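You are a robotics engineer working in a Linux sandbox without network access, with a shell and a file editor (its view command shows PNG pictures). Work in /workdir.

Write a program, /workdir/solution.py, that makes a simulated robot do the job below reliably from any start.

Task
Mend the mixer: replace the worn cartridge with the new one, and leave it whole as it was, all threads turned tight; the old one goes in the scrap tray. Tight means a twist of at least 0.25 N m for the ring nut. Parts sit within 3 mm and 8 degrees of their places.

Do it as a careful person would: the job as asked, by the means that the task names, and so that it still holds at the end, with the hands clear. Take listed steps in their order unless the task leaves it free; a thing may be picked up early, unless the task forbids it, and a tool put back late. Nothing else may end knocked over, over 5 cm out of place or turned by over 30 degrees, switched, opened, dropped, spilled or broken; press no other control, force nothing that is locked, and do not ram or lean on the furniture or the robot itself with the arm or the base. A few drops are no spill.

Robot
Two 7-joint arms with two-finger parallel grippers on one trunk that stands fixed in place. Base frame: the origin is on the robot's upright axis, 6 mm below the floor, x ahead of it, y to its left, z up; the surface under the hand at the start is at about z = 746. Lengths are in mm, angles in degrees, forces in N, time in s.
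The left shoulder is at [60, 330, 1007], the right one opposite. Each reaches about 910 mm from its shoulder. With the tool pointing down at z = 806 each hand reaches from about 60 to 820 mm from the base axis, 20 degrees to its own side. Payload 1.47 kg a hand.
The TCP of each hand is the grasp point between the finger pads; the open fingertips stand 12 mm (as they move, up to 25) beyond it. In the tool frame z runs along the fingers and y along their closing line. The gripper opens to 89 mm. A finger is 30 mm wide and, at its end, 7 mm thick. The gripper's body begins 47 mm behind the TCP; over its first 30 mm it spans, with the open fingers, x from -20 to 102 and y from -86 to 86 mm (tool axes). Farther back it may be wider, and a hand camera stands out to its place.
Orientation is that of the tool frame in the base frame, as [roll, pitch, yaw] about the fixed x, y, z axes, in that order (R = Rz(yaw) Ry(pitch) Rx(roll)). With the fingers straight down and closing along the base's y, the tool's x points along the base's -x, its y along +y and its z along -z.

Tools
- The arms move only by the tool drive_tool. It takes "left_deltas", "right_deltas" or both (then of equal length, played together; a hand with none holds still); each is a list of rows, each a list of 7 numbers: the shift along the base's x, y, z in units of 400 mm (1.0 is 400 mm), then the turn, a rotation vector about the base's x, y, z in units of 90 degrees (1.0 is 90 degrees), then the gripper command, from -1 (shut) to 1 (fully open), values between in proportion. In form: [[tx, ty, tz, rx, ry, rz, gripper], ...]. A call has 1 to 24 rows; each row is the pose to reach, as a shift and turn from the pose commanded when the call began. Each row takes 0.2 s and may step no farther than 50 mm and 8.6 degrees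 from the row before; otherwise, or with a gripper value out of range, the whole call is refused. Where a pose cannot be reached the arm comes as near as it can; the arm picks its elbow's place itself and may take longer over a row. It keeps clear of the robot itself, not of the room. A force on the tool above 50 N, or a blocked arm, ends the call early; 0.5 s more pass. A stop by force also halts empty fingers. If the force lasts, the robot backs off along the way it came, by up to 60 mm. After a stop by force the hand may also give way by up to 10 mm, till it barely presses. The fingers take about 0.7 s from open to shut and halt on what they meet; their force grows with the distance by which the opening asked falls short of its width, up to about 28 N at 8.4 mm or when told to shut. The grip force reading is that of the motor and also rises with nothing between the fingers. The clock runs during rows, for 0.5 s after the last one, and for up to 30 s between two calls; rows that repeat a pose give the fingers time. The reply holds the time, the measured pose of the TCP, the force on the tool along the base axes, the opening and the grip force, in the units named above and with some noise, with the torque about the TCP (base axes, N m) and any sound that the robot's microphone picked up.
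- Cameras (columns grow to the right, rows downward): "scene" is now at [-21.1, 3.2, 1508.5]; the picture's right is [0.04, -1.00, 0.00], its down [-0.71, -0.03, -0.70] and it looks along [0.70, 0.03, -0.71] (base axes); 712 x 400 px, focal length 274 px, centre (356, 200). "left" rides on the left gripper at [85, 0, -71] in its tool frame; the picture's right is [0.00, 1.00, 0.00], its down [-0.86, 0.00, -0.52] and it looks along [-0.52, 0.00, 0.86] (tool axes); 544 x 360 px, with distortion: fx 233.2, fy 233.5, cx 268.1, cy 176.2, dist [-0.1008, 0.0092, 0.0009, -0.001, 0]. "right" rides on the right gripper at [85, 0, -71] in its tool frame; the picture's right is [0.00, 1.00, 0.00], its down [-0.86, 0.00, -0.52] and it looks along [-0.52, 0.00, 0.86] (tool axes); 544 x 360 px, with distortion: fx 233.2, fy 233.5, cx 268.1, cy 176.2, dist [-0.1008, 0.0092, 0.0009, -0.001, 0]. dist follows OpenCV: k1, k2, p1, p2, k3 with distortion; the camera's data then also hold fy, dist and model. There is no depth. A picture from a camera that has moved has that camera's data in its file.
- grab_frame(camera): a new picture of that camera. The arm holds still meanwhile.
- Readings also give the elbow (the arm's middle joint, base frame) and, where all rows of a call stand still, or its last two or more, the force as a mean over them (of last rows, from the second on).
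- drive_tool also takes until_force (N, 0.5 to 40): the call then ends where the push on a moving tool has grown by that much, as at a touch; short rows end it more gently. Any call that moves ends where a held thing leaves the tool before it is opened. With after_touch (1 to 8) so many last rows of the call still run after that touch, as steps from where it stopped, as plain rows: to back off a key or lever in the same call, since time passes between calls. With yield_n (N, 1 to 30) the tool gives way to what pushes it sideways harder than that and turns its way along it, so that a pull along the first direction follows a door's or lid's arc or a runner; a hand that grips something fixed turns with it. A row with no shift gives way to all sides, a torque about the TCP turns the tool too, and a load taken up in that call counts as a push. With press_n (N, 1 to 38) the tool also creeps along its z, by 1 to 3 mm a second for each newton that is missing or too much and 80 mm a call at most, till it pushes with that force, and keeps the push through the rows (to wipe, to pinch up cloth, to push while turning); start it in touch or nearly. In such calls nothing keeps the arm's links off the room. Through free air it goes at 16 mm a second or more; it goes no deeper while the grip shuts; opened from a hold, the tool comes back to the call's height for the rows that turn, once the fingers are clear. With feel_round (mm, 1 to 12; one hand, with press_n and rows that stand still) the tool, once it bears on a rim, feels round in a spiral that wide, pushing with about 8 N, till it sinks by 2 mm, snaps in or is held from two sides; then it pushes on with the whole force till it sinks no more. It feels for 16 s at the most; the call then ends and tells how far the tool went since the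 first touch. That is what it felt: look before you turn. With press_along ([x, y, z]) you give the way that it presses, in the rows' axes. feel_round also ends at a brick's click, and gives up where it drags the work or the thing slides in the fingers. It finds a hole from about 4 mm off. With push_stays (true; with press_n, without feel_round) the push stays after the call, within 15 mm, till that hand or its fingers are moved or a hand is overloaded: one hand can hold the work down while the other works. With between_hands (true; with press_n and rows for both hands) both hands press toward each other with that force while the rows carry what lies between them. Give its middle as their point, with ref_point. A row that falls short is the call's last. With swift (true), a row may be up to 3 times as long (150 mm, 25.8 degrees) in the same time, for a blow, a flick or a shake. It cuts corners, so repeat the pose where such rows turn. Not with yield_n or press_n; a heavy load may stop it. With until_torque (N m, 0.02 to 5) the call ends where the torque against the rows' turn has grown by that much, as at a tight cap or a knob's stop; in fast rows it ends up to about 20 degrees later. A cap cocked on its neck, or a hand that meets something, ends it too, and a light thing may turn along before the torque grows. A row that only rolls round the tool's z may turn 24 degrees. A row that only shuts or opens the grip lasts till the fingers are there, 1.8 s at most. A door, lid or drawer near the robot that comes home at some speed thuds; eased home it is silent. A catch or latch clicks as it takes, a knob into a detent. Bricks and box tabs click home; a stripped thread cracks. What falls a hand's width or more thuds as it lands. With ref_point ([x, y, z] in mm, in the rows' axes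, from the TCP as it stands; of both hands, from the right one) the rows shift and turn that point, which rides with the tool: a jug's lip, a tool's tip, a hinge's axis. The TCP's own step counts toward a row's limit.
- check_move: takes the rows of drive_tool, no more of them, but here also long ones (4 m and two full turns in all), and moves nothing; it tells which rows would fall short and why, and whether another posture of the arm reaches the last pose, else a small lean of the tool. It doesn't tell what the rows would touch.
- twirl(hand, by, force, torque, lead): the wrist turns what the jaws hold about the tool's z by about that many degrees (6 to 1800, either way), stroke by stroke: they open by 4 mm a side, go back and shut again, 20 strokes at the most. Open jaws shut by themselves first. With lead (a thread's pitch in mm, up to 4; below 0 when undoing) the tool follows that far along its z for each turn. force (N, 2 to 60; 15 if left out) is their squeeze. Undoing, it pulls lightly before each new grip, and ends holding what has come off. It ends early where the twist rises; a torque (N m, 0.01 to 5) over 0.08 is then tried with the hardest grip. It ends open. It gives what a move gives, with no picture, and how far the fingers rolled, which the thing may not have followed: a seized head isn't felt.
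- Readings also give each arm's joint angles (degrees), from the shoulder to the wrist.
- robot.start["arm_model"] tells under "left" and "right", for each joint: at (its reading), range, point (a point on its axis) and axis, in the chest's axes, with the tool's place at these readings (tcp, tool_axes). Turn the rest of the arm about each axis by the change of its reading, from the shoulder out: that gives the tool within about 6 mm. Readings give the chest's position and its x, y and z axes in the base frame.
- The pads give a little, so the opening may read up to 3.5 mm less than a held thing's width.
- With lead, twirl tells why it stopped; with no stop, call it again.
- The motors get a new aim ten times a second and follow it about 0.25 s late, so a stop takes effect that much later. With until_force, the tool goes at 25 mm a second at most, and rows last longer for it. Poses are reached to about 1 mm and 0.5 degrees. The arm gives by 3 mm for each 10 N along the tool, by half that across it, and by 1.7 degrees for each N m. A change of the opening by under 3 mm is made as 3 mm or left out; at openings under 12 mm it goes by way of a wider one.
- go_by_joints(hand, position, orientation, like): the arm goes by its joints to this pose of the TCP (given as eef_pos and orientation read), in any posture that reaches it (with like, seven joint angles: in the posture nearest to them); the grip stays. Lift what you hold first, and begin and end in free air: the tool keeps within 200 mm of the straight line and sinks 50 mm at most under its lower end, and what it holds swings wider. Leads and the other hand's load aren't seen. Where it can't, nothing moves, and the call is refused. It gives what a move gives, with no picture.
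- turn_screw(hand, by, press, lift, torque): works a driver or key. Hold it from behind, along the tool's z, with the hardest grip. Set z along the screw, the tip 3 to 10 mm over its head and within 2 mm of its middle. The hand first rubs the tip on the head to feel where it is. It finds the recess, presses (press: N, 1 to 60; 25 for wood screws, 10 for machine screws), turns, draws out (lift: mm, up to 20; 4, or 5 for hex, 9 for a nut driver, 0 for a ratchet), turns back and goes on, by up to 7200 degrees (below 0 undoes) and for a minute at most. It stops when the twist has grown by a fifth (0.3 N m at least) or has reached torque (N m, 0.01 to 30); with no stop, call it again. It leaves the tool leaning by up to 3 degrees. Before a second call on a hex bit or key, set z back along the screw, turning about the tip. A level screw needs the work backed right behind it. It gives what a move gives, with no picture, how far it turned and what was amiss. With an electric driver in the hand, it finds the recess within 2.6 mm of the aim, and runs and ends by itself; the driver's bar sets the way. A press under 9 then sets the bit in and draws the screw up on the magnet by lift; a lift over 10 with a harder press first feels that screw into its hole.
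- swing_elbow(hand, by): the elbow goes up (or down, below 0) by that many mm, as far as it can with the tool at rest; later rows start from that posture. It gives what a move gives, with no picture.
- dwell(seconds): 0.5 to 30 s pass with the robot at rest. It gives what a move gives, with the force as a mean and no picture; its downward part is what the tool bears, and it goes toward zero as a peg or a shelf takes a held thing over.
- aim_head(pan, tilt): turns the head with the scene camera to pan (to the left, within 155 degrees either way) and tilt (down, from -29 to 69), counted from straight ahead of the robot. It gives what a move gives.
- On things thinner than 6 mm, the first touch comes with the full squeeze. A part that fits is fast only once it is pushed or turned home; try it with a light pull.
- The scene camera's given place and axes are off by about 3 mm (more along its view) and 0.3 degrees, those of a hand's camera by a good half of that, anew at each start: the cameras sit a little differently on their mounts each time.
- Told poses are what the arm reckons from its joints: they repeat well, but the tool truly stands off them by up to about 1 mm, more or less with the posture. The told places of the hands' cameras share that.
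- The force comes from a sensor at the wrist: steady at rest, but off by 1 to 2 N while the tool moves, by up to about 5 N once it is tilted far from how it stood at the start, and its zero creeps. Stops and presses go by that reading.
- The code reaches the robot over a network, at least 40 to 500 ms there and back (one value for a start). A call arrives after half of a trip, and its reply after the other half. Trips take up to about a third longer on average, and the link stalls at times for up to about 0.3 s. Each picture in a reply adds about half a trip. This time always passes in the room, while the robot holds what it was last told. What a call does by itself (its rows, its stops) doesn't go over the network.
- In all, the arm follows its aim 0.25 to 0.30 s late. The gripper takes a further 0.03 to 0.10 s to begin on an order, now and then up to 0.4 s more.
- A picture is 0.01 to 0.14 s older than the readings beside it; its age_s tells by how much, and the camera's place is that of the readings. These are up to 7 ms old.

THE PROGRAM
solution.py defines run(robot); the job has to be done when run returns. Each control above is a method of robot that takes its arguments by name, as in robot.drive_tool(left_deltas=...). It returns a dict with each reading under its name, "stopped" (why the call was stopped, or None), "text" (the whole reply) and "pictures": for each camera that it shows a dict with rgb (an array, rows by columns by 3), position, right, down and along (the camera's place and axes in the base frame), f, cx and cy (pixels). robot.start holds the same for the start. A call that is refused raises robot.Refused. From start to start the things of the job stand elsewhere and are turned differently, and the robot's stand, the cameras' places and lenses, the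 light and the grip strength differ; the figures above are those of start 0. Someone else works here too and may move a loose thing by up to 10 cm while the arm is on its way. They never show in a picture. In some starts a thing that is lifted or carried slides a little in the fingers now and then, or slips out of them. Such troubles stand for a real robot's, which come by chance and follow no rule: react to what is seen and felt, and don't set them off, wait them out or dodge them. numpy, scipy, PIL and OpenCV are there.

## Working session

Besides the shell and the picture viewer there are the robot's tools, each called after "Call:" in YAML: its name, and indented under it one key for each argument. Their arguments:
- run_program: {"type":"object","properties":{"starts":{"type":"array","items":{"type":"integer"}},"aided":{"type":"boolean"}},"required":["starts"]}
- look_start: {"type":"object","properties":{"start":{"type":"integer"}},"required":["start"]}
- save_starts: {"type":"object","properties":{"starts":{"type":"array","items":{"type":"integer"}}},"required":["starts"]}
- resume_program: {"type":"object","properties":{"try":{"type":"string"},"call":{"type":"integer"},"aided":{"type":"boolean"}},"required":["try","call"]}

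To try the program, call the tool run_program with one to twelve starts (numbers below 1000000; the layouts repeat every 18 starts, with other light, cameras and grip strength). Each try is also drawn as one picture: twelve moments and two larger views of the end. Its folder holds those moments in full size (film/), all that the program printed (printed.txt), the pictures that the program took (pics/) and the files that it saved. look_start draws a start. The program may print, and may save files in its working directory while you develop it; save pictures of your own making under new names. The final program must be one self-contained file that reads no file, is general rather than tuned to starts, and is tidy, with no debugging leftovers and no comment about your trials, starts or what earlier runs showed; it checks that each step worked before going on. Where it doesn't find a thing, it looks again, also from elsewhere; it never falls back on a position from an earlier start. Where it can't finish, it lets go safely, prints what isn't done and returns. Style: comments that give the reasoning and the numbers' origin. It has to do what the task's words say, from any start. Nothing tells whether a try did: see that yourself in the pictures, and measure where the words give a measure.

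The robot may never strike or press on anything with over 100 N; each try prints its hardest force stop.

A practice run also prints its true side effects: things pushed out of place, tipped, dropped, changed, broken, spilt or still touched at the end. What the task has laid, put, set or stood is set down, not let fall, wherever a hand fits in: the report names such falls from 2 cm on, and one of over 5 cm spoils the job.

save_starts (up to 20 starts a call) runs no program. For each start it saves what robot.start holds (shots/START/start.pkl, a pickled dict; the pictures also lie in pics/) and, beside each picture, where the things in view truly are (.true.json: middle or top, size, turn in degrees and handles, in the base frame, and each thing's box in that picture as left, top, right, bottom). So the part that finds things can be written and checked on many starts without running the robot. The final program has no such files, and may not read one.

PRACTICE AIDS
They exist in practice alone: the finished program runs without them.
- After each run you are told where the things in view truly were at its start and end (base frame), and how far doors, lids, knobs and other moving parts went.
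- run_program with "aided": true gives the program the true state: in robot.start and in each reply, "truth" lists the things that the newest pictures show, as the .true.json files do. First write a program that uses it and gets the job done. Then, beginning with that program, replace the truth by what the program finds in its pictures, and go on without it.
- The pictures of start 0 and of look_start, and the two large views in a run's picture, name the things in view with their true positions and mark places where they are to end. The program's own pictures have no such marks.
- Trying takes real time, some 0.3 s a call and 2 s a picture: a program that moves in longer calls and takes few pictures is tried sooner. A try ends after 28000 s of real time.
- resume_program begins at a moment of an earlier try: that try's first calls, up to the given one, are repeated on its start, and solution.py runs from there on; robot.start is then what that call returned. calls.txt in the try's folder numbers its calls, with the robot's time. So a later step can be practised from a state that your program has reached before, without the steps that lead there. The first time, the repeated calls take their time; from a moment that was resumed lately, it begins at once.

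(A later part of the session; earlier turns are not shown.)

```bash
cd /workdir && sed -n 1,330p src/50_job.py
```

```text
# ------------------------------------------------------------------------------------------------ the job

Move = collections.namedtuple('Move', 'cost hand grip target')

# Shares of an outline that have to lie on edges: anywhere, and where the thing is expected. Bare wood gives about 0.1;
# chrome mirrors the table, so that half of its contour may not show.
FOUND, CONFIRMED = 0.5, 0.4
PITCH = 1.5           # the ring nut's thread
SLIDE = 16            # extra room under a carried part: a cartridge that slides off its neck hangs on by its stem


class Bench:
    """Both arms and what they know of the table: looking, finding and getting about."""

    def __init__(self, robot):
        self.robot, self.table = robot, Table()
        self.hands = [Hand(robot, 'right'), Hand(robot, 'left')]
        self.tap = self.tray = self.fitter = None

    def obstacles(self, hand):
        return cv2.dilate(self.table.relief([hand.load]), disc(7))

    def route(self, hand, goal, margin):
        """Rows up, across and down. Things that are not on the map are taken to be no taller than a cartridge."""
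        poses = hand.line(hand.pose, goal, 15)
        if not alike(hand.pose, goal, 12, 12):
            relief, points = np.maximum(self.obstacles(hand), 70), hand.points()
            level = max(pose[2, 3] + margin - self.table.clearance(moved(pose, points), relief) for pose in [hand.pose] + poses)
            stops = [hand.pose, *(hand.within_reach(raised(end, max(level - end[2, 3], 0))) for end in (hand.pose, goal)), goal]
            poses = [pose for start, end in zip(stops, stops[1:]) for pose in hand.line(start, end, 20 if hand.load else 40) + [end]]
        return poses + [goal]

    def travel(self, hand, goal, opening=None):
        """Goes to a pose in free air, once the other arm has made way; if that fails, higher up and by way of the rest
        pose. Empty fingers change their opening only at the goal, since they may start beside something."""
        for other in self.hands:
            if other is not hand and apart(other.pose, other.rest) > 30 and not other.load:
                self.retire(other)
        for margin in (9 + SLIDE * bool(hand.load), 45, 90):
            if hand.drive(self.route(hand, goal, margin)) and norm(place_of(hand.pose) - place_of(goal)) < 6 and not hand.twisted():
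                break
            self.retire(hand)
        else:
            raise Trouble(f'the {hand.side} hand does not get to {place_of(goal).round()}')
        if opening is not None and not hand.load and abs(hand.width - opening) > 1:
            hand.open_to(opening)

    def retire(self, hand):
        """Takes the hand to its rest pose, where there is room to bring the arm back into its first posture."""
        if not any(hand.drive(self.route(hand, hand.rest, margin)) for margin in (25, 60, 120)):
            raise Trouble(f'the {hand.side} arm is held up: {hand.stopped}')
        if hand.rest_joints is None:
            hand.rest_joints = hand.joints
        elif np.abs(hand.joints - hand.rest_joints).max() > 40:
            angles = Rotation.from_matrix(hand.rest[:3, :3]).as_euler('xyz', degrees=True)
            hand.note(self.robot.go_by_joints(hand=hand.side, position=place_of(hand.rest).tolist(),
                                              orientation=angles.tolist(), like=hand.rest_joints.tolist()))

    def look_down(self, hand, over, height):
        """A picture straight down (the camera is tilted by 31 degrees on the tool) from as near that place as may be."""
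        way = at(over, 0) - at(hand.shoulder, 0)
        place = at(hand.shoulder, self.table.level + height) + way * np.clip(norm(way) - 36, 380, 760) / norm(way)
        self.travel(hand, hand.within_reach(tool_pose(place, bearing(way), 31)), 89)
        return hand.look()

    def survey(self):
        """Charts the table and finds the tap, the tray and the new cartridge; gives the tap's scale."""
        views = []
        for stations in (((520, 330), (740, 300), (660, 60)), ((450, 120), (620, 480), (800, 150))):
            views += [self.look_down(hand, (x, hand.sign * y), 315) for hand in self.hands for x, y in stations]
            self.table.chart(views)
            scale = self.measure_tap(views)
            if scale:
                self.table.chart(views)
                self.table.enter(self.tap)
                return scale, views
        raise Trouble('the tap is not to be seen')

    def measure_tap(self, views):
        """Only the real tap, and none of its drawings on the card, matches in all views at once."""
        def fit(pose, views):
            return whole.fit(pose, views, [slide(10 * UP), grow(0.06, place_of(pose))], (7, 6, 5, 4, 3, 2, 2, 1.5))

        whole = Thing('tap', WHOLE_TAP, SLATE, (48, 4), range(0, 360, 6), scale=1.0)
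        for view in reversed(views):
            pose, _ = whole.search(view, self.table.top(100), whole.rests())
            if pose is None:
                continue
            pose, match = fit(fit(pose, [view])[0], views + [view])
            if match > 0.6:
                break
        else:
            return None
        self.fitter = hand = min(self.hands, key=lambda hand: apart(pose, frame(hand.shoulder)))
        away = bearing(place_of(pose) - hand.shoulder)
        close = []
        for side in (-120, 120, 0):
            place = moved(standing(moved(pose, 168 * UP), away), -20 * X)
            self.travel(hand, hand.within_reach(tool_pose(place, away + side)))
            close.append(hand.look())
        pose, match = fit(pose, close)
        if match < FOUND:
            return None
        scale = pose[2, 2]
        self.table.level = pose[2, 3]
        self.tap = Thing('tap', TAP, SLATE, (48, 4), (), scale)
        self.tap.pose = standing(place_of(pose), heading_of(pose))
        return scale

    def look_close(self, hand, point, side):
        """A slanting picture of a point from 160 mm off, or from higher up where something is in the way."""
        back = frame((-20, 0, -75))
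        axes = hand.within_reach(tool_pose(point, bearing(point - hand.shoulder) + side) @ back)[:3, :3]
        tool = frame(point, axes) @ back
        room = self.table.clearance(moved(tool, hand.points(89)), self.obstacles(hand))
        self.travel(hand, hand.within_reach(raised(tool, max(15 - room, 0))), 89)
        return hand.look()

    def sightings(self, thing, views, places):
        """Searches each view; gives poses and matches, first the one that all views together bear out best.
        It may be raised or propped up on something if that matches clearly better, but not sunk into the table."""
        finds = []
        for view in views:
            order = [other for other in views if other is not view] + [view]
            for guess in thing.guesses(view, places):
                ways = [slide(3 * UP), swing(3 * X, place_of(guess)), swing(3 * Y, place_of(guess))]
                fits = [(*thing.fit(guess, order, ways[:count]), trust) for count, trust in ((0, 1), (1, 0.95), (3, 0.85))]
                pose, match, _ = max(fits, key=lambda fit: fit[1] * fit[2] * (thing.heights(fit[0]).min() > self.table.level - 4))
                if match > CONFIRMED:
                    finds.append((pose, match))
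        return sorted(finds, key=lambda find: -find[1])

    def nearest_hand(self, point):
        """A hand that is out already is preferred, and one that carries something stays at work."""
        return min(self.hands, key=lambda hand: (not hand.load,
                                                 norm(hand.shoulder - point) - 120 * (apart(hand.pose, hand.rest) > 30)))

    def confirm(self, thing, pose, sides):
        """Looks closely at a sighting, which also shows what face is up. Likenesses on the card or on the tap's body
        don't match from both sides."""
        middle = moved(pose, thing.shape.points).mean(0)
        hand = self.nearest_hand(middle)
        views = [self.look_close(hand, middle, side) for side in sides]
        places = self.table.top(70)
        for pose, match in self.sightings(thing, views, places[norm((places - middle)[:, :2], axis=1) < 55]):
            if match > FOUND - 0.05 and min(thing.fit(pose, [view], reaches=(2, 1.5))[1] for view in views) > 0.35:
                thing.pose = pose
                return True
        return False

    def find(self, thing):
        """Looks for a thing that isn't where it was: from two sides of that place, then from farther round it."""
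        middle = place_of(self.tap.pose if thing.pose is None else thing.pose)
        places = self.table.top(70 if thing.pose is None else 12)          # till it is on the map, it hides its own place
        stations = (-40, 0), (-170, 0), (-130, 260), (-130, -260), (60, 260), (60, -260), (-130, -560), (-130, 560), (0, 0)
        for (dx, dy), sides in zip(stations, itertools.cycle([(-100, 100), (150, 40), (-150, -40)])):
            over = np.clip(middle + (dx, dy, 0), (400, -480, 0), (800, 480, 2000))
            hand = self.nearest_hand(over)
            views = [self.look_down(hand, over + side * 65 * Y, 190) for side in SIDES]
            poses = [pose for pose, _ in self.sightings(thing, views, places)]
            for pose in poses[:1] + [other for other in poses if apart(other, poses[0]) > 70][:1]:
                if self.confirm(thing, pose, sides):
                    return
        raise Trouble(f'the {thing.name} is not to be found')

    def check(self, thing, view):
        """Corrects a thing's pose from one picture. False if it is not within 30 mm of where it was thought to be."""
        rests = thing.rests() if tilt_of(thing.pose) < 3 else [frame(axes=thing.pose[:3, :3])]
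        places = place_of(thing.pose) + [(x, y, 0) for x in range(-30, 31, 2) for y in range(-30, 31, 2)]
        kept, found = thing.fit(thing.pose, [view]), thing.search(view, places, rests)
        pose, match = found if found[1] > max(kept[1] + 0.04, FOUND) else kept
        if match > CONFIRMED:
            thing.pose = pose
        return match > CONFIRMED

    def follow(self, thing, view):
        """Brings a thing's pose up to date, by a search if need be. False if it has moved."""
        before = thing.pose
        if not self.check(thing, view):
            self.find(thing)
        return apart(thing.pose, before) < 12


class Job(Bench):
    """Moves the parts between tap, table and tray."""

    def __init__(self, robot):
        super().__init__(robot)
        self.misses = []                                                   # tool poses that were tried already
        self.todo = ['finding the things, and so the whole repair']

    def mend(self):
        scale, views = self.survey()
        lever, dome, ring, nut, worn, new = parts = make_parts(scale)
        for part in parts:
            part.home = raised(self.tap.pose, part.seat)
        for part in (lever, dome, ring, nut, worn):
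            part.pose = part.home
            self.table.enter(part)
        self.tray = Tray()
        for thing in (self.tray, new):
            sightings = self.sightings(thing, views, self.table.top(70))
            thing.pose = next((pose for pose, match in sightings if match > FOUND), None)
            if thing.pose is None:
                self.find(thing)
            self.table.enter(thing)

        steps = [(part, 'table') for part in (lever, dome, ring, nut)] + [(worn, 'tray')]
        steps += [(part, 'tap') for part in (new, nut, ring, dome, lever)]
        self.todo = [f'{part.name} to the {goal}' for part, goal in steps]
        for part, goal in steps:
            self.bring(part, goal)
            del self.todo[0]

        self.todo = ['making sure that the worn cartridge is still in the tray']
        view = self.look_down(self.nearest_hand(place_of(worn.pose)), place_of(worn.pose) - 50 * X, 190)
        for thing in (self.tray, worn):
            self.follow(thing, view)
        if not self.in_tray(worn):
            self.bring(worn, 'tray')

    def bring(self, part, goal):
        for _ in range(20):
            try:
                if self.advance(part, goal):
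                    return
            except Lost:
                self.find(part)
            if goal == 'table' and not self.holder(part) and not self.on_tap(part.pose):
                return
        raise Trouble(f'the {part.name} does not get to the {goal}')

    def advance(self, part, goal):
        """Takes the part to its goal if one grip serves at both ends. True once it is there and has been seen to be."""
        move = self.plan(part, self.targets(part, goal), goal == 'tap')
        if not move and goal == 'tray' and not self.holder(part) and self.in_tray(part):
            return True
        if move and not self.take(part, move):
            return False
        if move and goal != 'tap':
            return self.set_down(part, move.hand, move.target, goal == 'tray')
        if move and self.put_on(part, move.hand):
            return True
        if not move or move.hand.load:
            self.rearrange(part)
        return False

    def rearrange(self, part):
        """Makes a part easier to take, by the first of these that can be done: standing it where both hands reach,
        passing it from hand to hand to turn it over, moving it as it lies to where one of these can be done, and
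        pushing it into the open."""
        def free_places(like):
            rest = raised(frame(axes=like[:3, :3]), -(part.shape.points @ like[2, :3]).min())
            return self.free_places(part, [turn(more * UP) @ rest for more in range(0, 360, 30)], self.hands)

        def passing_from(pose):
            return self.plan(part, [(0, pose)], grips=part.passing_grips, pose=pose)

        upright, held = free_places(part.home), self.holder(part)
        move = self.plan(part, upright)
        passing = not move and not held and passing_from(part.pose)
        move = move or passing or self.plan(part, [
            (cost + (0 if self.plan(part, upright, pose=pose) or passing_from(pose) else 200), pose)
            for cost, pose in free_places(turn(180 * X) @ inv(part.grip) if held else part.pose)])
        if not move:
            self.push_out(part)
        elif self.take(part, move):
            self.hand_over(part, move.hand) if passing else self.set_down(part, move.hand, move.target)

    def take(self, part, move):
        if not move.hand.load:
            tool = part.pose @ move.grip
            if not (self.take_off if self.on_tap(part.pose) else self.pick_up)(part, move.hand, move.grip):
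                self.misses.append(tool)
        return move.hand.load is part

    # ---- planning

    def on_tap(self, pose):
        return apart(pose, self.tap.pose) < 20 and pose[2, 3] > self.table.level + 40

    def in_tray(self, part):
        x, y, z = moved(inv(self.tray.pose) @ part.pose, part.tall / 2 * UP)
        return abs(x) < 55 and abs(y) < 40 and z < 45

    def tap_things(self):
        return [self.tap] + [thing for thing in self.table.things if self.on_tap(thing.pose)]

    def hover(self, part):
        """The part's pose just over all that is on the tap."""
        top = max(thing.heights().max() for thing in self.tap_things() if thing is not part)
        return raised(part.home, top + 9 - part.home[2, 3])

    def targets(self, part, goal):
        """Poses for the part at its goal, each with a cost."""
        if goal == 'tap':
            return [(0, part.home)]
        if goal == 'table':
            return self.free_places(part, [standing((0, 0, 0), heading_of(part.home))], [self.fitter])
        rest = min(part.faces(), key=lambda face: abs(tilt_of(face) - tilt_of(part.pose)))
        return [(0, raised(self.tray.pose, 3.5) @ turn(heading * UP) @ rest) for heading in range(0, 360, 15)]

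    def free_places(self, part, rests, hands):
        """For each way of resting, the place nearest the tap with room for the fingers, in easy reach of the hands."""
        room = self.table.distance_from(self.table.relief([part]))
        places = self.table.places(room > 35)[::3]
        cost = 0.05 * norm(places - place_of(self.tap.pose), axis=1)
        for hand in hands:
            cost += np.maximum(np.abs(norm((places - hand.shoulder)[:, :2], axis=1) - 490) - 130, 0)
        targets = []
        for rest in rests:
            gaps = room[self.table.index(places[:, None] + moved(rest, part.shape.points[::8]))].min(1)
            costs = cost + np.maximum(60 - gaps, 0) + 0.1 * abs(wrap(heading_of(rest) - heading_of(rests[0])))
            targets.append((costs.min(), frame(places[costs.argmin()]) @ rest))
        return targets

    def holder(self, part):
        return next((hand for hand in self.hands if hand.load is part), None)

    def reliefs(self, part, at_tap=False):
        """What is in the way of a hand that takes the part, and the same with 12 mm to spare."""
        relief = self.table.relief([part] + (self.tap_things() if at_tap else []))
        return relief, cv2.dilate(relief, disc(9))

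    def effort(self, hand, tool, opening, reliefs, rise=60):
        """How awkward a pose is, counted in degrees of lean; infinite if the hand can't take it and rise from it."""
        lean = math.degrees(math.atan2(tool[2, 0], -tool[2, 2]))
        if abs(tool[2, 1]) > 0.35 or not -42 < lean < 66:
            return math.inf
        wrist, spare = hand.wrist(tool), min(hand.spare_reach(tool), hand.spare_reach(raised(tool, rise)))
```

```bash
cd /workdir && sed -n 331,800p src/50_job.py
```

```text
        if abs(wrist.roll) > 165 or wrist.bend < 12 or abs(wrist.side) > 110 or spare < 6:  # a straight wrist flips
            return math.inf
        points = moved(tool, gripper_points(round(opening)))
        near, wide = (self.table.clearance(points, relief) for relief in reliefs)
        if near < -3:
            return math.inf
        drawbacks = (wide < -3) + sum(alike(tool, miss, 20, 25) for miss in self.misses)
        return abs(lean) + 0.08 * abs(wrist.roll) + max(30 - spare, 25 - wrist.bend, 0) + 30 * drawbacks

    def plan(self, part, targets, to_tap=False, grips=None, pose=None):
        """The hand, grip and target that are easiest at both ends, from where the part is or from a supposed pose.
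        None if there are none."""
        holder, pose = (self.holder(part), part.pose) if pose is None else (None, pose)
        from_tap = self.on_tap(pose) and not holder
        hands = [self.fitter] if from_tap or to_tap else self.hands
        start, end = ((part.span, self.reliefs(part, at_tap), self.hover(part)[2, 3] - part.home[2, 3] if at_tap else 60)
                      for at_tap in (from_tap, to_tap))
        if holder:
            starts = [(0, holder, part.grip)] * (holder in hands)
        else:
            starts = [(cost + self.effort(hand, pose @ grip, *start) + 15 * (hand is not self.fitter), hand, grip)
                      for cost, grip in (part.grips(from_tap, to_tap) if grips is None else grips) for hand in hands]
        best = Move(math.inf, None, None, None)
        for first, hand, grip in sorted(starts, key=lambda option: option[0]):
            for cost, target in targets:
                if first + cost < best.cost:
                    move = Move(first + cost + self.effort(hand, target @ grip, *end), hand, grip, target)
                    best = move if move.cost < best.cost else best
        return best if best.hand else None

    # ---- at the table

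    def grasp(self, part, hand):
        """Shuts the fingers; their opening tells whether they have the part by the right wall."""
        hand.idle_force = hand.force
        hand.open_to(0)
        if not part.width - 2.5 < hand.width < 2 * part.radius + 3.5:
            hand.open_to(part.span)
            return False
        held = inv(hand.pose) @ part.pose                                  # the pads push it to the middle
        part.grip, hand.load = inv(frame(-held[1, 3] * Y) @ held), part
        return True

    def pick_up(self, part, hand, grip):
        """It is looked at from above and again between the fingers, since someone may move it at any time.
        The two pictures together also give its height."""
        planned = part.pose
        rise = part.heights().max() + 25 - moved(planned @ grip, gripper_points(round(part.span)))[:, 2].min()
        self.travel(hand, hand.within_reach(raised(planned @ grip, rise)), part.span)
        views = [hand.look()]
        known = self.check(part, views[0])
        if known and alike(part.pose, planned, 6, 10):
            planned = part.pose
            clear = hand.settle(hand.within_reach(raised(planned @ grip, rise - 15)), 1.0) and not hand.sink(rise - 18)
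            views.append(hand.look())
            known = clear and self.check(part, views[1])
            part.pose = part.fit(part.pose, views, [slide(UP)])[0]
            if known and alike(part.pose, planned, 4, 10):
                known = hand.settle(part.pose @ grip) and self.grasp(part, hand)
        if not known:
            self.find(part)
        return hand.load is part

    def regard(self, part, view):
        """Finds how the part sits in the fingers now: it may have slid, tipped or spun between the pads.
        False if nothing matches."""
        pose, (ahead, across, along) = view.tool @ inv(part.grip), view.tool[:3, :3].T
        middle = moved(pose, (part.band + 5) * UP)
        keyed = len(part.headings) > 1
        shifts = np.array([a * ahead + b * along for a in range(-10, 11) for b in range(-12, 25)])
        guesses = []
        for tip, spin in itertools.product(range(-20, 21, 5), range(-18, 19, 3) if keyed else [0]):
            turned = turn(tip * across, middle) @ pose @ turn(spin * UP)
            scores = part.shape.scores(turned, view, shifts)
            guesses.append((scores.max(), frame(shifts[scores.argmax()]) @ turned))
        guesses.sort(key=lambda guess: -guess[0])
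        few = [slide(ahead), slide(0.3 * across)] + [swing(4 * pose[:3, 2], middle)] * keyed
        kept, match = part.shape.fit(pose, [view], few, (2, 1.5, 1.5))
        slid, better = max((part.shape.fit(guess, [view], few + [slide(2 * along), swing(4 * across, middle)])
                            for _, guess in guesses[:4]), key=lambda found: found[1])
        part.grip = inv(slid if better > match + 0.08 else kept) @ view.tool
        return max(match, better) > 0.3

    def set_down(self, part, hand, target, in_tray=False):
        """Lowers the part till it bears, lets go and looks that it stands there."""
        rise = SLIDE + (36 if in_tray else 9)                              # the tray's rim is 27 mm high
        self.travel(hand, raised(target @ part.grip, rise))
        view = hand.look()
        seen = self.regard(part, view)
        if in_tray and not self.follow(self.tray, view):
            return False
        if self.effort(hand, target @ part.grip, part.span, self.reliefs(part)) == math.inf:
            return False
        self.travel(hand, raised(target @ part.grip, rise))
        touched = hand.sink(rise, 10)
        pose = hand.pose @ inv(part.grip)
        if seen and (not touched or pose[2, 3] > target[2, 3] + 6):        # something else is there
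            self.table.known[self.table.index(moved(pose, part.shape.points))] = in_tray
            return False
        part.pose, hand.load = frame(at(place_of(pose), target[2, 3]), target[:3, :3]), None
        hand.open_to(part.span)
        hand.go(raised(hand.pose, 30))
        view = hand.look()
        for thing in [part, self.tray][:1 + in_tray]:
            self.follow(thing, view)
        return not in_tray or self.in_tray(part)

    def hand_over(self, part, giver):
        """The hands meet in front of the chest with their fingers crossed, the part's top toward the taker."""
        def come(hand, pose):
            """The last joint is set with the tool upright, where its angle is known; then the tool swings out."""
            self.travel(hand, turn(swing_between(pose[:3, 2], -UP), place_of(pose)) @ pose)
            hand.go(pose)

        taker = next(hand for hand in self.hands if hand is not giver)
        meeting = frame((430, 0, self.table.level + 190)) @ turn(90 * giver.sign * X)
        come(giver, min((meeting @ turn(spin * UP) @ part.grip for spin in range(0, 360, 10)),
                        key=lambda tool: tool[2, 2] - 0.05 * tool[2, 0]))
        self.regard(part, giver.look())
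        pose = giver.pose @ inv(part.grip)
        grip = max(part.second_grips(part.grip), key=lambda grip: (pose @ grip)[0, 0], default=None)
        if grip is not None:
            come(taker, pose @ grip @ frame(-150 * UP))
            taker.open_to(part.span + 6)
            taker.settle(pose @ grip @ frame(-(part.tall + 10) * UP), 1.0)
            if taker.drive(taker.line(taker.pose, pose @ grip @ frame(-UP), 4), until_force=5):
                part.pose = pose
                if self.grasp(part, taker):
                    giver.load = None
                    giver.open_to(part.span)
            empty = taker if giver.load else giver
            empty.go(empty.pose @ frame(-60 * UP), step=10)
            empty.go(frame(110 * empty.sign * Y) @ empty.pose)
        for hand in sorted(self.hands, key=lambda hand: hand.load is part):
            hand.go(turn(swing_between(hand.pose[:3, 2], -UP), place_of(hand.pose)) @ hand.pose)

    def pushes(self, part):
        """Pushes by the shut fingertips that leave the part with more room: cost, hand, the tool's start and end."""
        reliefs = self.reliefs(part)
        room = self.table.distance_from(reliefs[0] > 12)
        points, middle = moved(part.pose, part.shape.points), moved(part.pose, 0.4 * part.tall * UP)
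        height = points[:, 2].min() + min(0.45 * np.ptp(points[:, 2]), 9)
        for course, aside in itertools.product(range(0, 360, 15), (0, -10, 10)):
            way, across = turn(course * UP)[:3, :2].T
            now, *later = (self.table.clearance(points + gone * way, reliefs[0]) for gone in (0, 15, 30, 45))
            if min(later) < min(now, -4) - 1.5:
                continue
            back = (points[np.abs((points - middle) @ across - aside) < 18] @ way).min()
            gain = room[self.table.index(points + 45 * way)].mean() - 12 * way[0]
            for side, lean in itertools.product(range(0, 360, 30), (0, 12, -12, 28, -28, 45, 60)):
                tool = tool_pose(middle + aside * across, course + side, lean) @ frame(-tip_reach(0) * UP)
                fingers = moved(tool, gripper_points(0))
                low = fingers[:, 2].min()
                front = (fingers[fingers[:, 2] < low + np.ptp(points[:, 2])] @ way).max()
                start = frame((back - 5 - front) * way + (height - low) * UP) @ tool
                stops = [frame(gone * way) @ start for gone in (0, 25, 50)]
                for hand in self.hands:
                    effort = max(self.effort(hand, stop, 0, reliefs) for stop in stops)
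                    yield effort + 0.3 * abs(side % 180 - 90) + 2 * abs(aside) - 2 * gain, hand, start, stops[-1]

    def push_out(self, part):
        cost, hand, start, end = min(self.pushes(part), key=lambda push: push[0], default=[math.inf] * 4)
        if cost == math.inf:
            raise Trouble(f'no hand can get at the {part.name}')
        self.misses.append(start)
        self.travel(hand, raised(start, 60), 0)
        if not hand.sink(60):
            hand.drive(hand.line(hand.pose, end, 3), until_force=8)
        hand.go(frame(place_of(hand.pose) + 0.1 * (place_of(start) - place_of(end)), start[:3, :3]))
        hand.go(raised(hand.pose, 60))
        self.find(part)

    # ---- at the tap

    def reach_round(self, part, hand, grip):
        """Brings the open fingers round a part on the tap. False if they meet something."""
        top = max(thing.heights().max() for thing in self.tap_things())
        rise = top + 8 - part.pose[2, 3] - part.band
        self.travel(hand, raised(part.pose @ grip, rise), part.span)
        hand.settle(raised(part.pose @ grip, rise), 1.0)
        if hand.sink(rise - 2):
            return False
        hand.settle(part.pose @ grip)
        return True

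    def take_off(self, part, hand, grip):
        if not (self.reach_round(part, hand, grip) and self.grasp(part, hand)):
            self.find(part)
            return False
        if part.fixing == 'thread' and part.pose[2, 3] < part.home[2, 3] + part.laid:
            self.unscrew(part, hand)
        elif not hand.strain(1, 36, lambda gone, load: gone > 4 and load < 2):
            raise Trouble(f'the {part.name} does not come off')
        hand.go(hand.within_reach(raised(hand.pose, (self.hover(part) @ part.grip)[2, 3] - hand.pose[2, 3])), step=7)
        return True

    def unscrew(self, nut, hand):
        hand.load = None                                                   # the fingers open between strokes
        for _ in range(4):
            hand.twirl(by=-1440, force=30, lead=-PITCH)
            if 'come off' in hand.told:
                hand.opening, hand.load = 0.0, nut
                return
        raise Trouble('the ring nut does not come off')

    def put_on(self, part, hand):
        """Slides the part on, feeling round for the opening if it bears on a rim, and makes it fast."""
        def gap():
            return (hand.pose @ inv(part.grip))[2, 3] - part.home[2, 3]

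        hover = self.hover(part)
        for _ in range(3):
            self.travel(hand, hand.within_reach(raised(hover @ part.grip, SLIDE)))
            seen = self.regard(part, hand.look())
            if not seen or hand.spare_reach(hover @ part.grip) < 3 or not part.leaves_foot_free(part.grip):
                return False                                               # it has slid so far that it needs a new grip
            hand.settle(hover @ part.grip)
            hand.idle_force, hand.told = hand.force, ''
            hand.sink(gap() - part.laid, part.laid + 4)
            if gap() > part.laid:
                hand.drive([hand.pose] * 4, press_n=6, feel_round=3, press_along=[0, 0, -1])
                hand.sink(gap() - part.laid, part.laid + 4)
            if gap() < part.laid and (part.fixing != 'lug' or self.push_in(part, hand, gap)):
                break
            hand.strain(1, 25, lambda gone, load: gone > 4 and load < 2)
        else:
            return False
        part.pose, hand.load = raised(part.home, max(gap(), 0)), None
        hand.open_to(part.span)
        fasten = {'thread': self.tighten, 'snap': self.press_home}.get(part.fixing)
        fast = not fasten or fasten(part, hand)
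        return self.seated(part, hand) and fast

    def seated(self, part, hand):
        """Looks how high the part sits on the tap, since it may have slid in the fingers after it was last seen."""
        if part.fixing == 'snap':
            hand.go(hand.within_reach(raised(hand.pose, 8)))
        hand.open_to(part.span)
        rises = np.arange(-3, 20, 0.25)
        rise = rises[np.argmax(part.shape.scores(part.home, hand.look(), np.outer(rises, UP)))]
        part.pose = raised(part.home, rise * (rise > 2.5))
        return rise <= 2.5

    def push_in(self, cartridge, hand, gap):
        """Pushes against the seal's drag. If the lug stands on the collar (12 mm short), twists it into its slot."""
        hand.strain(-1, 15, lambda gone, load: False)
        for twist in (7, -14, 24, -34):
            if gap() < 6:
                break
            hand.drive([turn(share * twist * UP, place_of(cartridge.home)) @ hand.pose for share in np.linspace(0, 1, 24)],
                       press_n=9, press_along=[0, 0, -1])
        return gap() < 2.5

    def tighten(self, nut, hand):
        """0.38 N m lies well over the 0.25 asked for and under the 0.45 at which the pads slip on the nut."""
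        hand.settle(raised(nut.pose, -1.5) @ nut.grip_from(heading_of(inv(nut.pose) @ hand.pose), 0, nut.band))
        for torque in (0.38, 0.38, 0.33, 0.29):
            hand.twirl(by=1440, force=20, lead=PITCH, torque=torque)
            if 'torque asked for' in hand.told:
                return True
        return False

    def press_home(self, part, hand):
        """The pads would slide on its wall at 22 N, so the fingertips press on its top till it snaps."""
        hand.go(hand.within_reach(raised(hand.pose, part.tall + 6)))
        hand.open_to(part.pressed_at)
        tool = tool_pose(place_of(part.pose), heading_of(hand.pose), 3)
        hand.settle(raised(tool, part.tall + 5) @ frame(-tip_reach(part.pressed_at) * UP), 0.8)
        hand.idle_force = hand.force
        hand.sink(0, 15)
        return hand.strain(-1, 38, lambda gone, load: 'snap' in hand.told)

    def withdraw(self):
        """Sets down what is still held and takes both hands away."""
        for hand in self.hands:
            with contextlib.suppress(Trouble, Lost, self.robot.Refused):
                if hand.load:
                    self.rearrange(hand.load)
            with contextlib.suppress(Trouble, self.robot.Refused):
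                hand.load = None
                hand.open_to(max(hand.opening, hand.width + 15))
                self.retire(hand)


def run(robot):
    job = Job(robot)
    try:
        job.mend()
    except (Trouble, robot.Refused) as trouble:
        print(f'Stopped: {trouble}. Not done: {"; ".join(job.todo)}.')
    job.withdraw()
```

```bash
cd /workdir && cat dev/hooks.py dev/build.sh dev/brief.py dev/ed.py dev/lg.sh; cat dev/drops.py; nproc
```

```text
# ================= dev hooks (logging only)
import json, time, functools, traceback
np.set_printoptions(suppress=True, precision=1, linewidth=200)
_LOG, _TRUTH, _S = [], {}, dict(t=0, n=0, stack=[], job=None, pic=0)
_F, _J = open('log.txt', 'w'), open('log.joints', 'w')
_NAMES = {'lever': 'tap lever', 'dome': 'dome cover', 'stop ring': 'hot stop ring'}
def log(*a):
    print('%4.0f c%3d p%2d' % (_S['t'], _S['n'], len(_LOG) - 1), ' ' * len(_S['stack']), *a, file=_F, flush=True)
def _ps(P):
    return 'None' if P is None else '%s h%.1f t%.1f' % (place_of(P), heading_of(P), tilt_of(P))
def _err(thing, P):
    t = _TRUTH.get(_NAMES.get(thing.name, thing.name))
    if not t or P is None: return ''
    pts = thing.shape.points; c = moved(P, (pts.min(0) + pts.max(0)) / 2 + (0.7 * UP if thing.name == 'lever' else 0))
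    return 'ERR %s yaw %.1f truetilt %s' % (c - t['centre'], wrap(heading_of(P) - t['yaw'] + 90), t.get('tilt'))
def _wrap(cls, name, after=None):
    f = getattr(cls, name)
    @functools.wraps(f)
    def g(self, *a, **k):
        _S['stack'].append(name + ''.join(' ' + x.name for x in a if isinstance(x, Thing))); t0 = time.process_time()
        if isinstance(self, Bench): _S['job'] = self
        try:
            r = f(self, *a, **k)
        except Exception as e:
            log(_S['stack'].pop(), 'RAISED', repr(e)); raise
        dt = time.process_time() - t0
        tag = _S['stack'].pop()
        log(tag, after(self, r, *a, **k) if after else r, '(%.0fs cpu)' % dt if dt > 4 else '')
        return r
    setattr(cls, name, g)
_note, _look = Hand.note, Hand.look
def _n(self, reply):
    _S['t'] = reply['t']; _S['n'] += 1 if 'arm_model' not in reply else 0
    extra = [l for l in reply['text'].split('\n') if l and not l.startswith(('left_', 'right_', 'chest', 'head', 't:'))]
    extra = [l for l in extra if 'as much as was asked' not in l and 'joints allow' not in l and 'so far' not in l]
    if extra and _S['n']: log('  said:', ' | '.join(extra)[:170])
    _S['gf'] = reply[self.side + '_gripper_force']
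    _note(self, reply)
    w = self.wrist(self.pose); print(_S['n'], self.side, *place_of(self.pose).round(), round(180 - tilt_of(self.pose)), '|', *self.joints.round(), '|', *np.round([w.side, w.bend, w.roll * self.sign, self.spare_reach(self.pose)]), file=_J, flush=True)
    if self.joints[3] < 30: log('  ELBOW', self.joints, round(self.spare_reach(self.pose), 1))
Hand.note = _n
class _Spy:
    def __init__(self, robot): self.robot = robot
    def __getattr__(self, k): return getattr(self.robot, k)
    def grab_frame(self, **k):
        r = self.robot.grab_frame(**k); _S['n'] += 1; _S['truth'] = r.pop('truth', [])
        _TRUTH.clear(); _TRUTH.update({t['name']: t for t in _S['truth']})
        return r
def _l(self):
    v = _look(self); j = _S['job']
    _LOG.append(dict(tag='/'.join(_S['stack'][2:] or _S['stack']), side=self.side, place=place_of(self.pose).tolist(), axes=self.pose[:3, :3].tolist(), width=self.width, truth=_S['truth'], call=_S['n'],
                     load=self.load and self.load.name, grip=self.load and self.load.grip.tolist(), level=j.table.level, scale=_S.get('scale'),
                     poses={t.name: t.pose.tolist() for t in j.table.things if t.pose is not None}))
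    return v
Hand.look = _l
def _mv(self, r, part, *a, **k):
    if not r: return None
    g = r.grip
    return '%s cost %.0f side %.0f lean %.0f -> %s' % (r.hand.side, r.cost, heading_of(g), math.degrees(math.atan2(g[2, 0], -g[2, 2])), _ps(r.target))
def _tap(self, r, *a):
    _S['scale'] = r
    return '%s %s true %s' % (r, self.tap and _ps(self.tap.pose), _TRUTH.get('dome cover', {}).get('centre'))
def _gap(self):
    return ' gap %.1f' % ((self.pose @ inv(self.load.grip))[2, 3] - (self.load.home[2, 3] if apart(self.pose, self.load.home) < 30 else _S['job'].table.level)) if self.load else ''
_reg = Job.regard
def _r(self, part, view):
    _S['old'] = part.grip
    return _reg(self, part, view)
Job.regard = _r
_wrap(Bench, 'survey', lambda *a: ''); _wrap(Bench, 'measure_tap', _tap)
for _k in ('find', 'check'): _wrap(Bench, _k, lambda s, r, t, *a: '%s m%.2f %s %s' % (r, _S.get('match', 0), _ps(t.pose), _err(t, t.pose)))
_tf = Thing.fit
def _f(self, *a, **k):
    r = _tf(self, *a, **k); _S['fits'] = (_S.get('fits', []) + [r])[-1500:]
    return r
Thing.fit = _f
def _setp(self, p):
    self._p = p
    for q, m in _S.get('fits', []):
        if q is p: _S['match'] = m
Thing.pose = property(lambda self: self._p, _setp)
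_wrap(Job, 'plan', _mv)
_sc = Shape.scores
def _scs(self, pose, view, shifts):
    r = _sc(self, pose, view, shifts)
    if _S['stack'] and _S['stack'][-1].startswith('seated'):
        k = r.argmax(); log('   rise %.2f score %.0f next %.0f' % (shifts[k, 2], r[k], r[np.abs(shifts[:, 2] - shifts[k, 2]) > 2.5].max()))
    return r
Shape.scores = _scs
_sf = Shape.fit
def _sff(self, *a, **k):
    r = _sf(self, *a, **k); _S['sm'] = (_S.get('sm', []) + [r[1]])[-5:]
    return r
Shape.fit = _sff
_wrap(Bench, 'sightings', lambda s, r, t, *a: ' '.join('%.2f:%d,%d,%d:t%d' % (m, *place_of(P), tilt_of(P)) for P, m in r[:5]))
_wrap(Bench, 'confirm')
_wrap(Job, 'regard', lambda s, r, p, v: 'm%.2f d%s rot%s %s' % (max(_S['sm']), place_of(inv(p.grip)) - place_of(inv(_S['old'])), rotvec_of(inv(p.grip) @ _S['old']), _err(p, v.tool @ inv(p.grip))))
_wrap(Job, 'grasp', lambda s, r, p, h: '%s dw %.1f F %s' % (r, h.width - p.width, _S['gf']))
for _k in 'bring advance pick_up set_down take_off unscrew put_on push_in tighten press_home seated hand_over push_out rearrange'.split():
    if hasattr(Job, _k): _wrap(Job, _k)
_wrap(Hand, 'sink', lambda s, r, *a: '%s%s' % (r, _gap(s)))
_st = Hand.strain
def _s(self, way, limit, done):
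    _S['tr'] = []
    def d(g, l):
        _S['tr'].append((g, l, norm((self.force - self.idle_force)[:2]))); return done(g, l)
    return _st(self, way, limit, d)
Hand.strain = _s
_wrap(Hand, 'strain', lambda s, r, w, *a: '%+d %s n%d gone %.1f peak %.1f side %.1f%s' % (w, r, len(_S['tr']), _S['tr'][-1][0], *np.max(_S['tr'], 0)[1:], _gap(s)))
_run = run
def run(robot):
    try:
        _run(_Spy(robot))
    except Exception:
        log(traceback.format_exc()); raise
    finally:
        log('END cpu %.0f' % time.process_time())
        json.dump(_LOG, open('log.json', 'w'))
cd /workdir
if [ "$1" = final ]; then cat src/*.py > solution.py; else cat src/*.py dev/hooks.py $@ > solution.py; fi
python3 -m py_compile solution.py && mkdir -p old/builds && cat src/*.py > old/builds/$(date +%d_%H%M%S).py; wc -l solution.py
"""brief.py run-prefix... : the unusual lines of the logs"""
import sys, glob, re, os
MAX = int(os.environ.get('N', 25))
for pre in sys.argv[1:]:
  for d in sorted(glob.glob(f'/workdir/runs/{pre}*')):
    if not os.path.exists(d + '/log.txt'): continue
    if not os.path.exists('/workdir/data/' + os.path.basename(d)): os.system(f'cd /workdir; sh dev/keep.sh {d}')
    L = open(d + '/log.txt').read().split('\n')
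    print('==', os.path.basename(d), L[-2] if len(L) > 1 else '')
    out = []
    for l in L:
        m = re.search(r' m(\d\.\d\d)', l)
        e = re.search(r'ERR \[([^\]]*)\] yaw (\S+) truetilt (\d+)', l)
        big = e and 'tray' not in l and (max(abs(float(x)) for x in e.group(1).split()) > 4.5 or ('lever' in l or 'regard new' in l) and int(e.group(3)) < 20 and abs(float(e.group(2))) > 5)
        if re.search(r'DROPPED|hand_over|push_out|Traceback|Error|ELBOW|blocked|crack|short|its limit|strain .* False n\d+ gone [^23]', l) or big or (m and 0 < float(m.group(1)) < 0.45) or \
           (' False' in l and not re.search(r'sink False $|advance|pick_up|strain', l)) or (' find ' in l) or (' rise ' in l and (abs(float(l.split()[-5])) > 1.3 or float(l.split()[-1]) > 0.8 * float(l.split()[-3]))):
            l = re.sub(r' +', ' ', l)
            l = re.sub(r'^ ?\d+ |\(\d+s cpu\)|None | cartridge|stopped in row \d+ \(\w+ hand\):|\(the readings.*|the commanded pose.*', '', l).replace('truetilt', 'tt')
            l = re.sub(r'(?<![m\d.])(-?\d+)\.\d?(?!\d)', lambda x: str(round(float(x.group(0)))), l)
            if 'check' in l and 'False' in l: l = l.split(' m0')[0] + ' ' + ''.join(re.findall(r'ERR \[[^\]]*\]', l))
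            out.append(l[:130])
    print('\n'.join(out if len(out) <= MAX else out[:MAX - 4] + [f'... {len(out) - MAX} more'] + out[-4:]))
import glob
def sub(old, new):
    hits = [f for f in sorted(glob.glob('/workdir/src/*.py')) + ['/workdir/dev/hooks.py'] if old in open(f).read()]
    assert len(hits) == 1 and open(hits[0]).read().count(old) == 1, (hits, old)
    s = open(hits[0]).read().replace(old, new); open(hits[0], 'w').write(s)
def method(name, new, cls=None):
    """replaces a whole method or function"""
    import re
    for f in sorted(glob.glob('/workdir/src/*.py')):
        s = open(f).read(); k = s.find('class ' + cls) if cls else 0
        if k < 0: continue
        m = re.search(r'^( *)def ' + name + r'\(.*?\n(?:(?:\1 .*)?\n)*', s[k:], re.M)
        if m:
            old = m.group(0).rstrip('\n')
            open(f, 'w').write(s[:k] + s[k:].replace(old, new.strip('\n'), 1)); return
    raise KeyError(name)
# lg.sh run from_call to_call
awk -v a=$2 -v b=$3 '{s=$0; sub(/^ *[0-9]+ c */,"",s); n=s+0; if(n>=a&&n<=b) print}' runs/$1*/log.txt | grep -v "advance \|^.* spot " | sed 's/  */ /g; s/the commanded pose is now.*//; s/truetilt/tt/' | cut -c1-${4:-150}

# ================= forced drops (dev only)
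import random
random.seed(int(time.time()))
def _drop(self, part, hand, goal):
    kind = DROPS[part.name].pop(0)
    if kind == 'v':      # violent: turned over above its parking place
        P = tool_pose(at(np.clip(place_of(hand.pose), (470, -100, 0), (520, 300, 2000)), self.table.level + 100), -90 * hand.sign)
        self.travel(hand, P); poses = hand.line(P, tool_pose(place_of(P), -90 * hand.sign, random.uniform(45, 90)), 20)
    else:
        got = self.route(hand, goal, 25); poses = got[:len(got) if kind == 'h' else random.randint(min(6, len(got) - 4), len(got) - 3)]
    hand.drive(poses[:-2]); hand.opening = part.width + 8
    try: hand.drive(poses[-2:] + [poses[-1] @ turn(random.uniform(-7, 7) * Y * (kind != 'h'))])
    except Lost: pass
    part.pose, hand.load = hand.pose @ inv(part.grip), None
    hand.open_to(part.width + 12); log('DROPPED', kind, part.name, _ps(part.pose)); _S['drop'] = 1
    raise Lost
_put_on, _set_down = Job.put_on, Job.set_down
def _po(self, part, hand):
    if DROPS.get(part.name): _drop(self, part, hand, hand.within_reach(raised(self.hover(part) @ part.grip, 16)))
    return _put_on(self, part, hand)
def _sd(self, part, hand, target, in_tray=False):
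    if DROPS.get(part.name) and in_tray: _drop(self, part, hand, raised(target @ part.grip, 52))
    return _set_down(self, part, hand, target, in_tray)
Job.put_on, Job.set_down = _po, _sd
_bring = Job.bring
def _b(self, part, goal):
    order = ['lever', 'dome', 'stop ring', 'ring nut', 'worn cartridge', 'new cartridge']
    if order.index(part.name) > max(order.index(n) for n in DROPS): return
    if not any(DROPS.values()) and not _S.get('more'): raise Trouble('all drops made good')
    while True:
        _S['drop'] = 0
        try: return _bring(self, part, goal)
        except Trouble as t:
            if not (_S['drop'] and 'does not get to the' in str(t)): raise
Job.bring = _b
2
```

```bash
cd /workdir; ls runs | tail -20
```

```text
028_start152
028_start153
028_start154
028_start155
029_start156
029_start157
030_start156
030_start157
030_start158
031_start174
031_start175
031_start176
031_start177
031_start178
031_start179
032_start180
032_start181
032_start182
033_start182
033_start183
```

```bash
cd /workdir && grep -n "said\|pick_up\|plan\|grasp" runs/033_start182/log.txt | sed 's/  */ /g' | cut -c1-190 | grep -B3 -A3 "pick_up.*False" | head -90
```

```text
97: 540 c197 p30 pick_up new cartridge True 
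104: 582 c212 p34 plan new cartridge None 
105: 582 c212 p34 plan new cartridge left cost 150 side 70 lean -40 -> [436. 126. 737.5] h-152.4 t0.0 
113: 637 c234 p40 pick_up new cartridge False (10s cpu)
116: 637 c234 p40 plan new cartridge None 
117: 637 c234 p40 plan new cartridge left cost 180 side 70 lean -40 -> [436. 126. 737.5] h-152.4 t0.0 
125: 687 c252 p46 pick_up new cartridge False (10s cpu)
128: 687 c252 p46 plan new cartridge None 
129: 687 c252 p46 plan new cartridge left cost 210 side 70 lean -40 -> [436. 126. 737.5] h-152.4 t0.0 
133: 713 c265 p48 grasp new cartridge True dw 0.1 F 28.2 
--
223:1014 c401 p75 pick_up ring nut True 
226:1103 c409 p76 said: fingers rolled: 1040.0 | strokes: 8 | stopped: the twist at the wrist rose to the torque asked for
233:1104 c411 p77 plan stop ring left cost 0 side 170 lean 0 -> [689.9 209.1 834.1] h177.6 t0.0 
239:1134 c424 p82 pick_up stop ring False 
241:1134 c424 p82 plan stop ring left cost 0 side 170 lean 0 -> [689.9 209.1 834.1] h177.6 t0.0 
245:1149 c432 p84 grasp stop ring True dw 1.2 F 28.0 
246:1149 c432 p84 pick_up stop ring True 
--
258:1194 c456 p90 grasp stop ring True dw 1.2 F 27.7 
259:1194 c456 p90 pick_up stop ring True 
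266:1230 c470 p94 plan stop ring left cost 5 side -150 lean 0 -> [689.9 209.1 834.1] h177.6 t0.0 
272:1261 c483 p99 pick_up stop ring False 
274:1261 c483 p99 plan stop ring left cost 23 side 130 lean 5 -> [689.9 209.1 834.1] h177.6 t0.0 
278:1284 c496 p101 grasp stop ring True dw 0.5 F 27.7 
279:1284 c496 p101 pick_up stop ring True 
```

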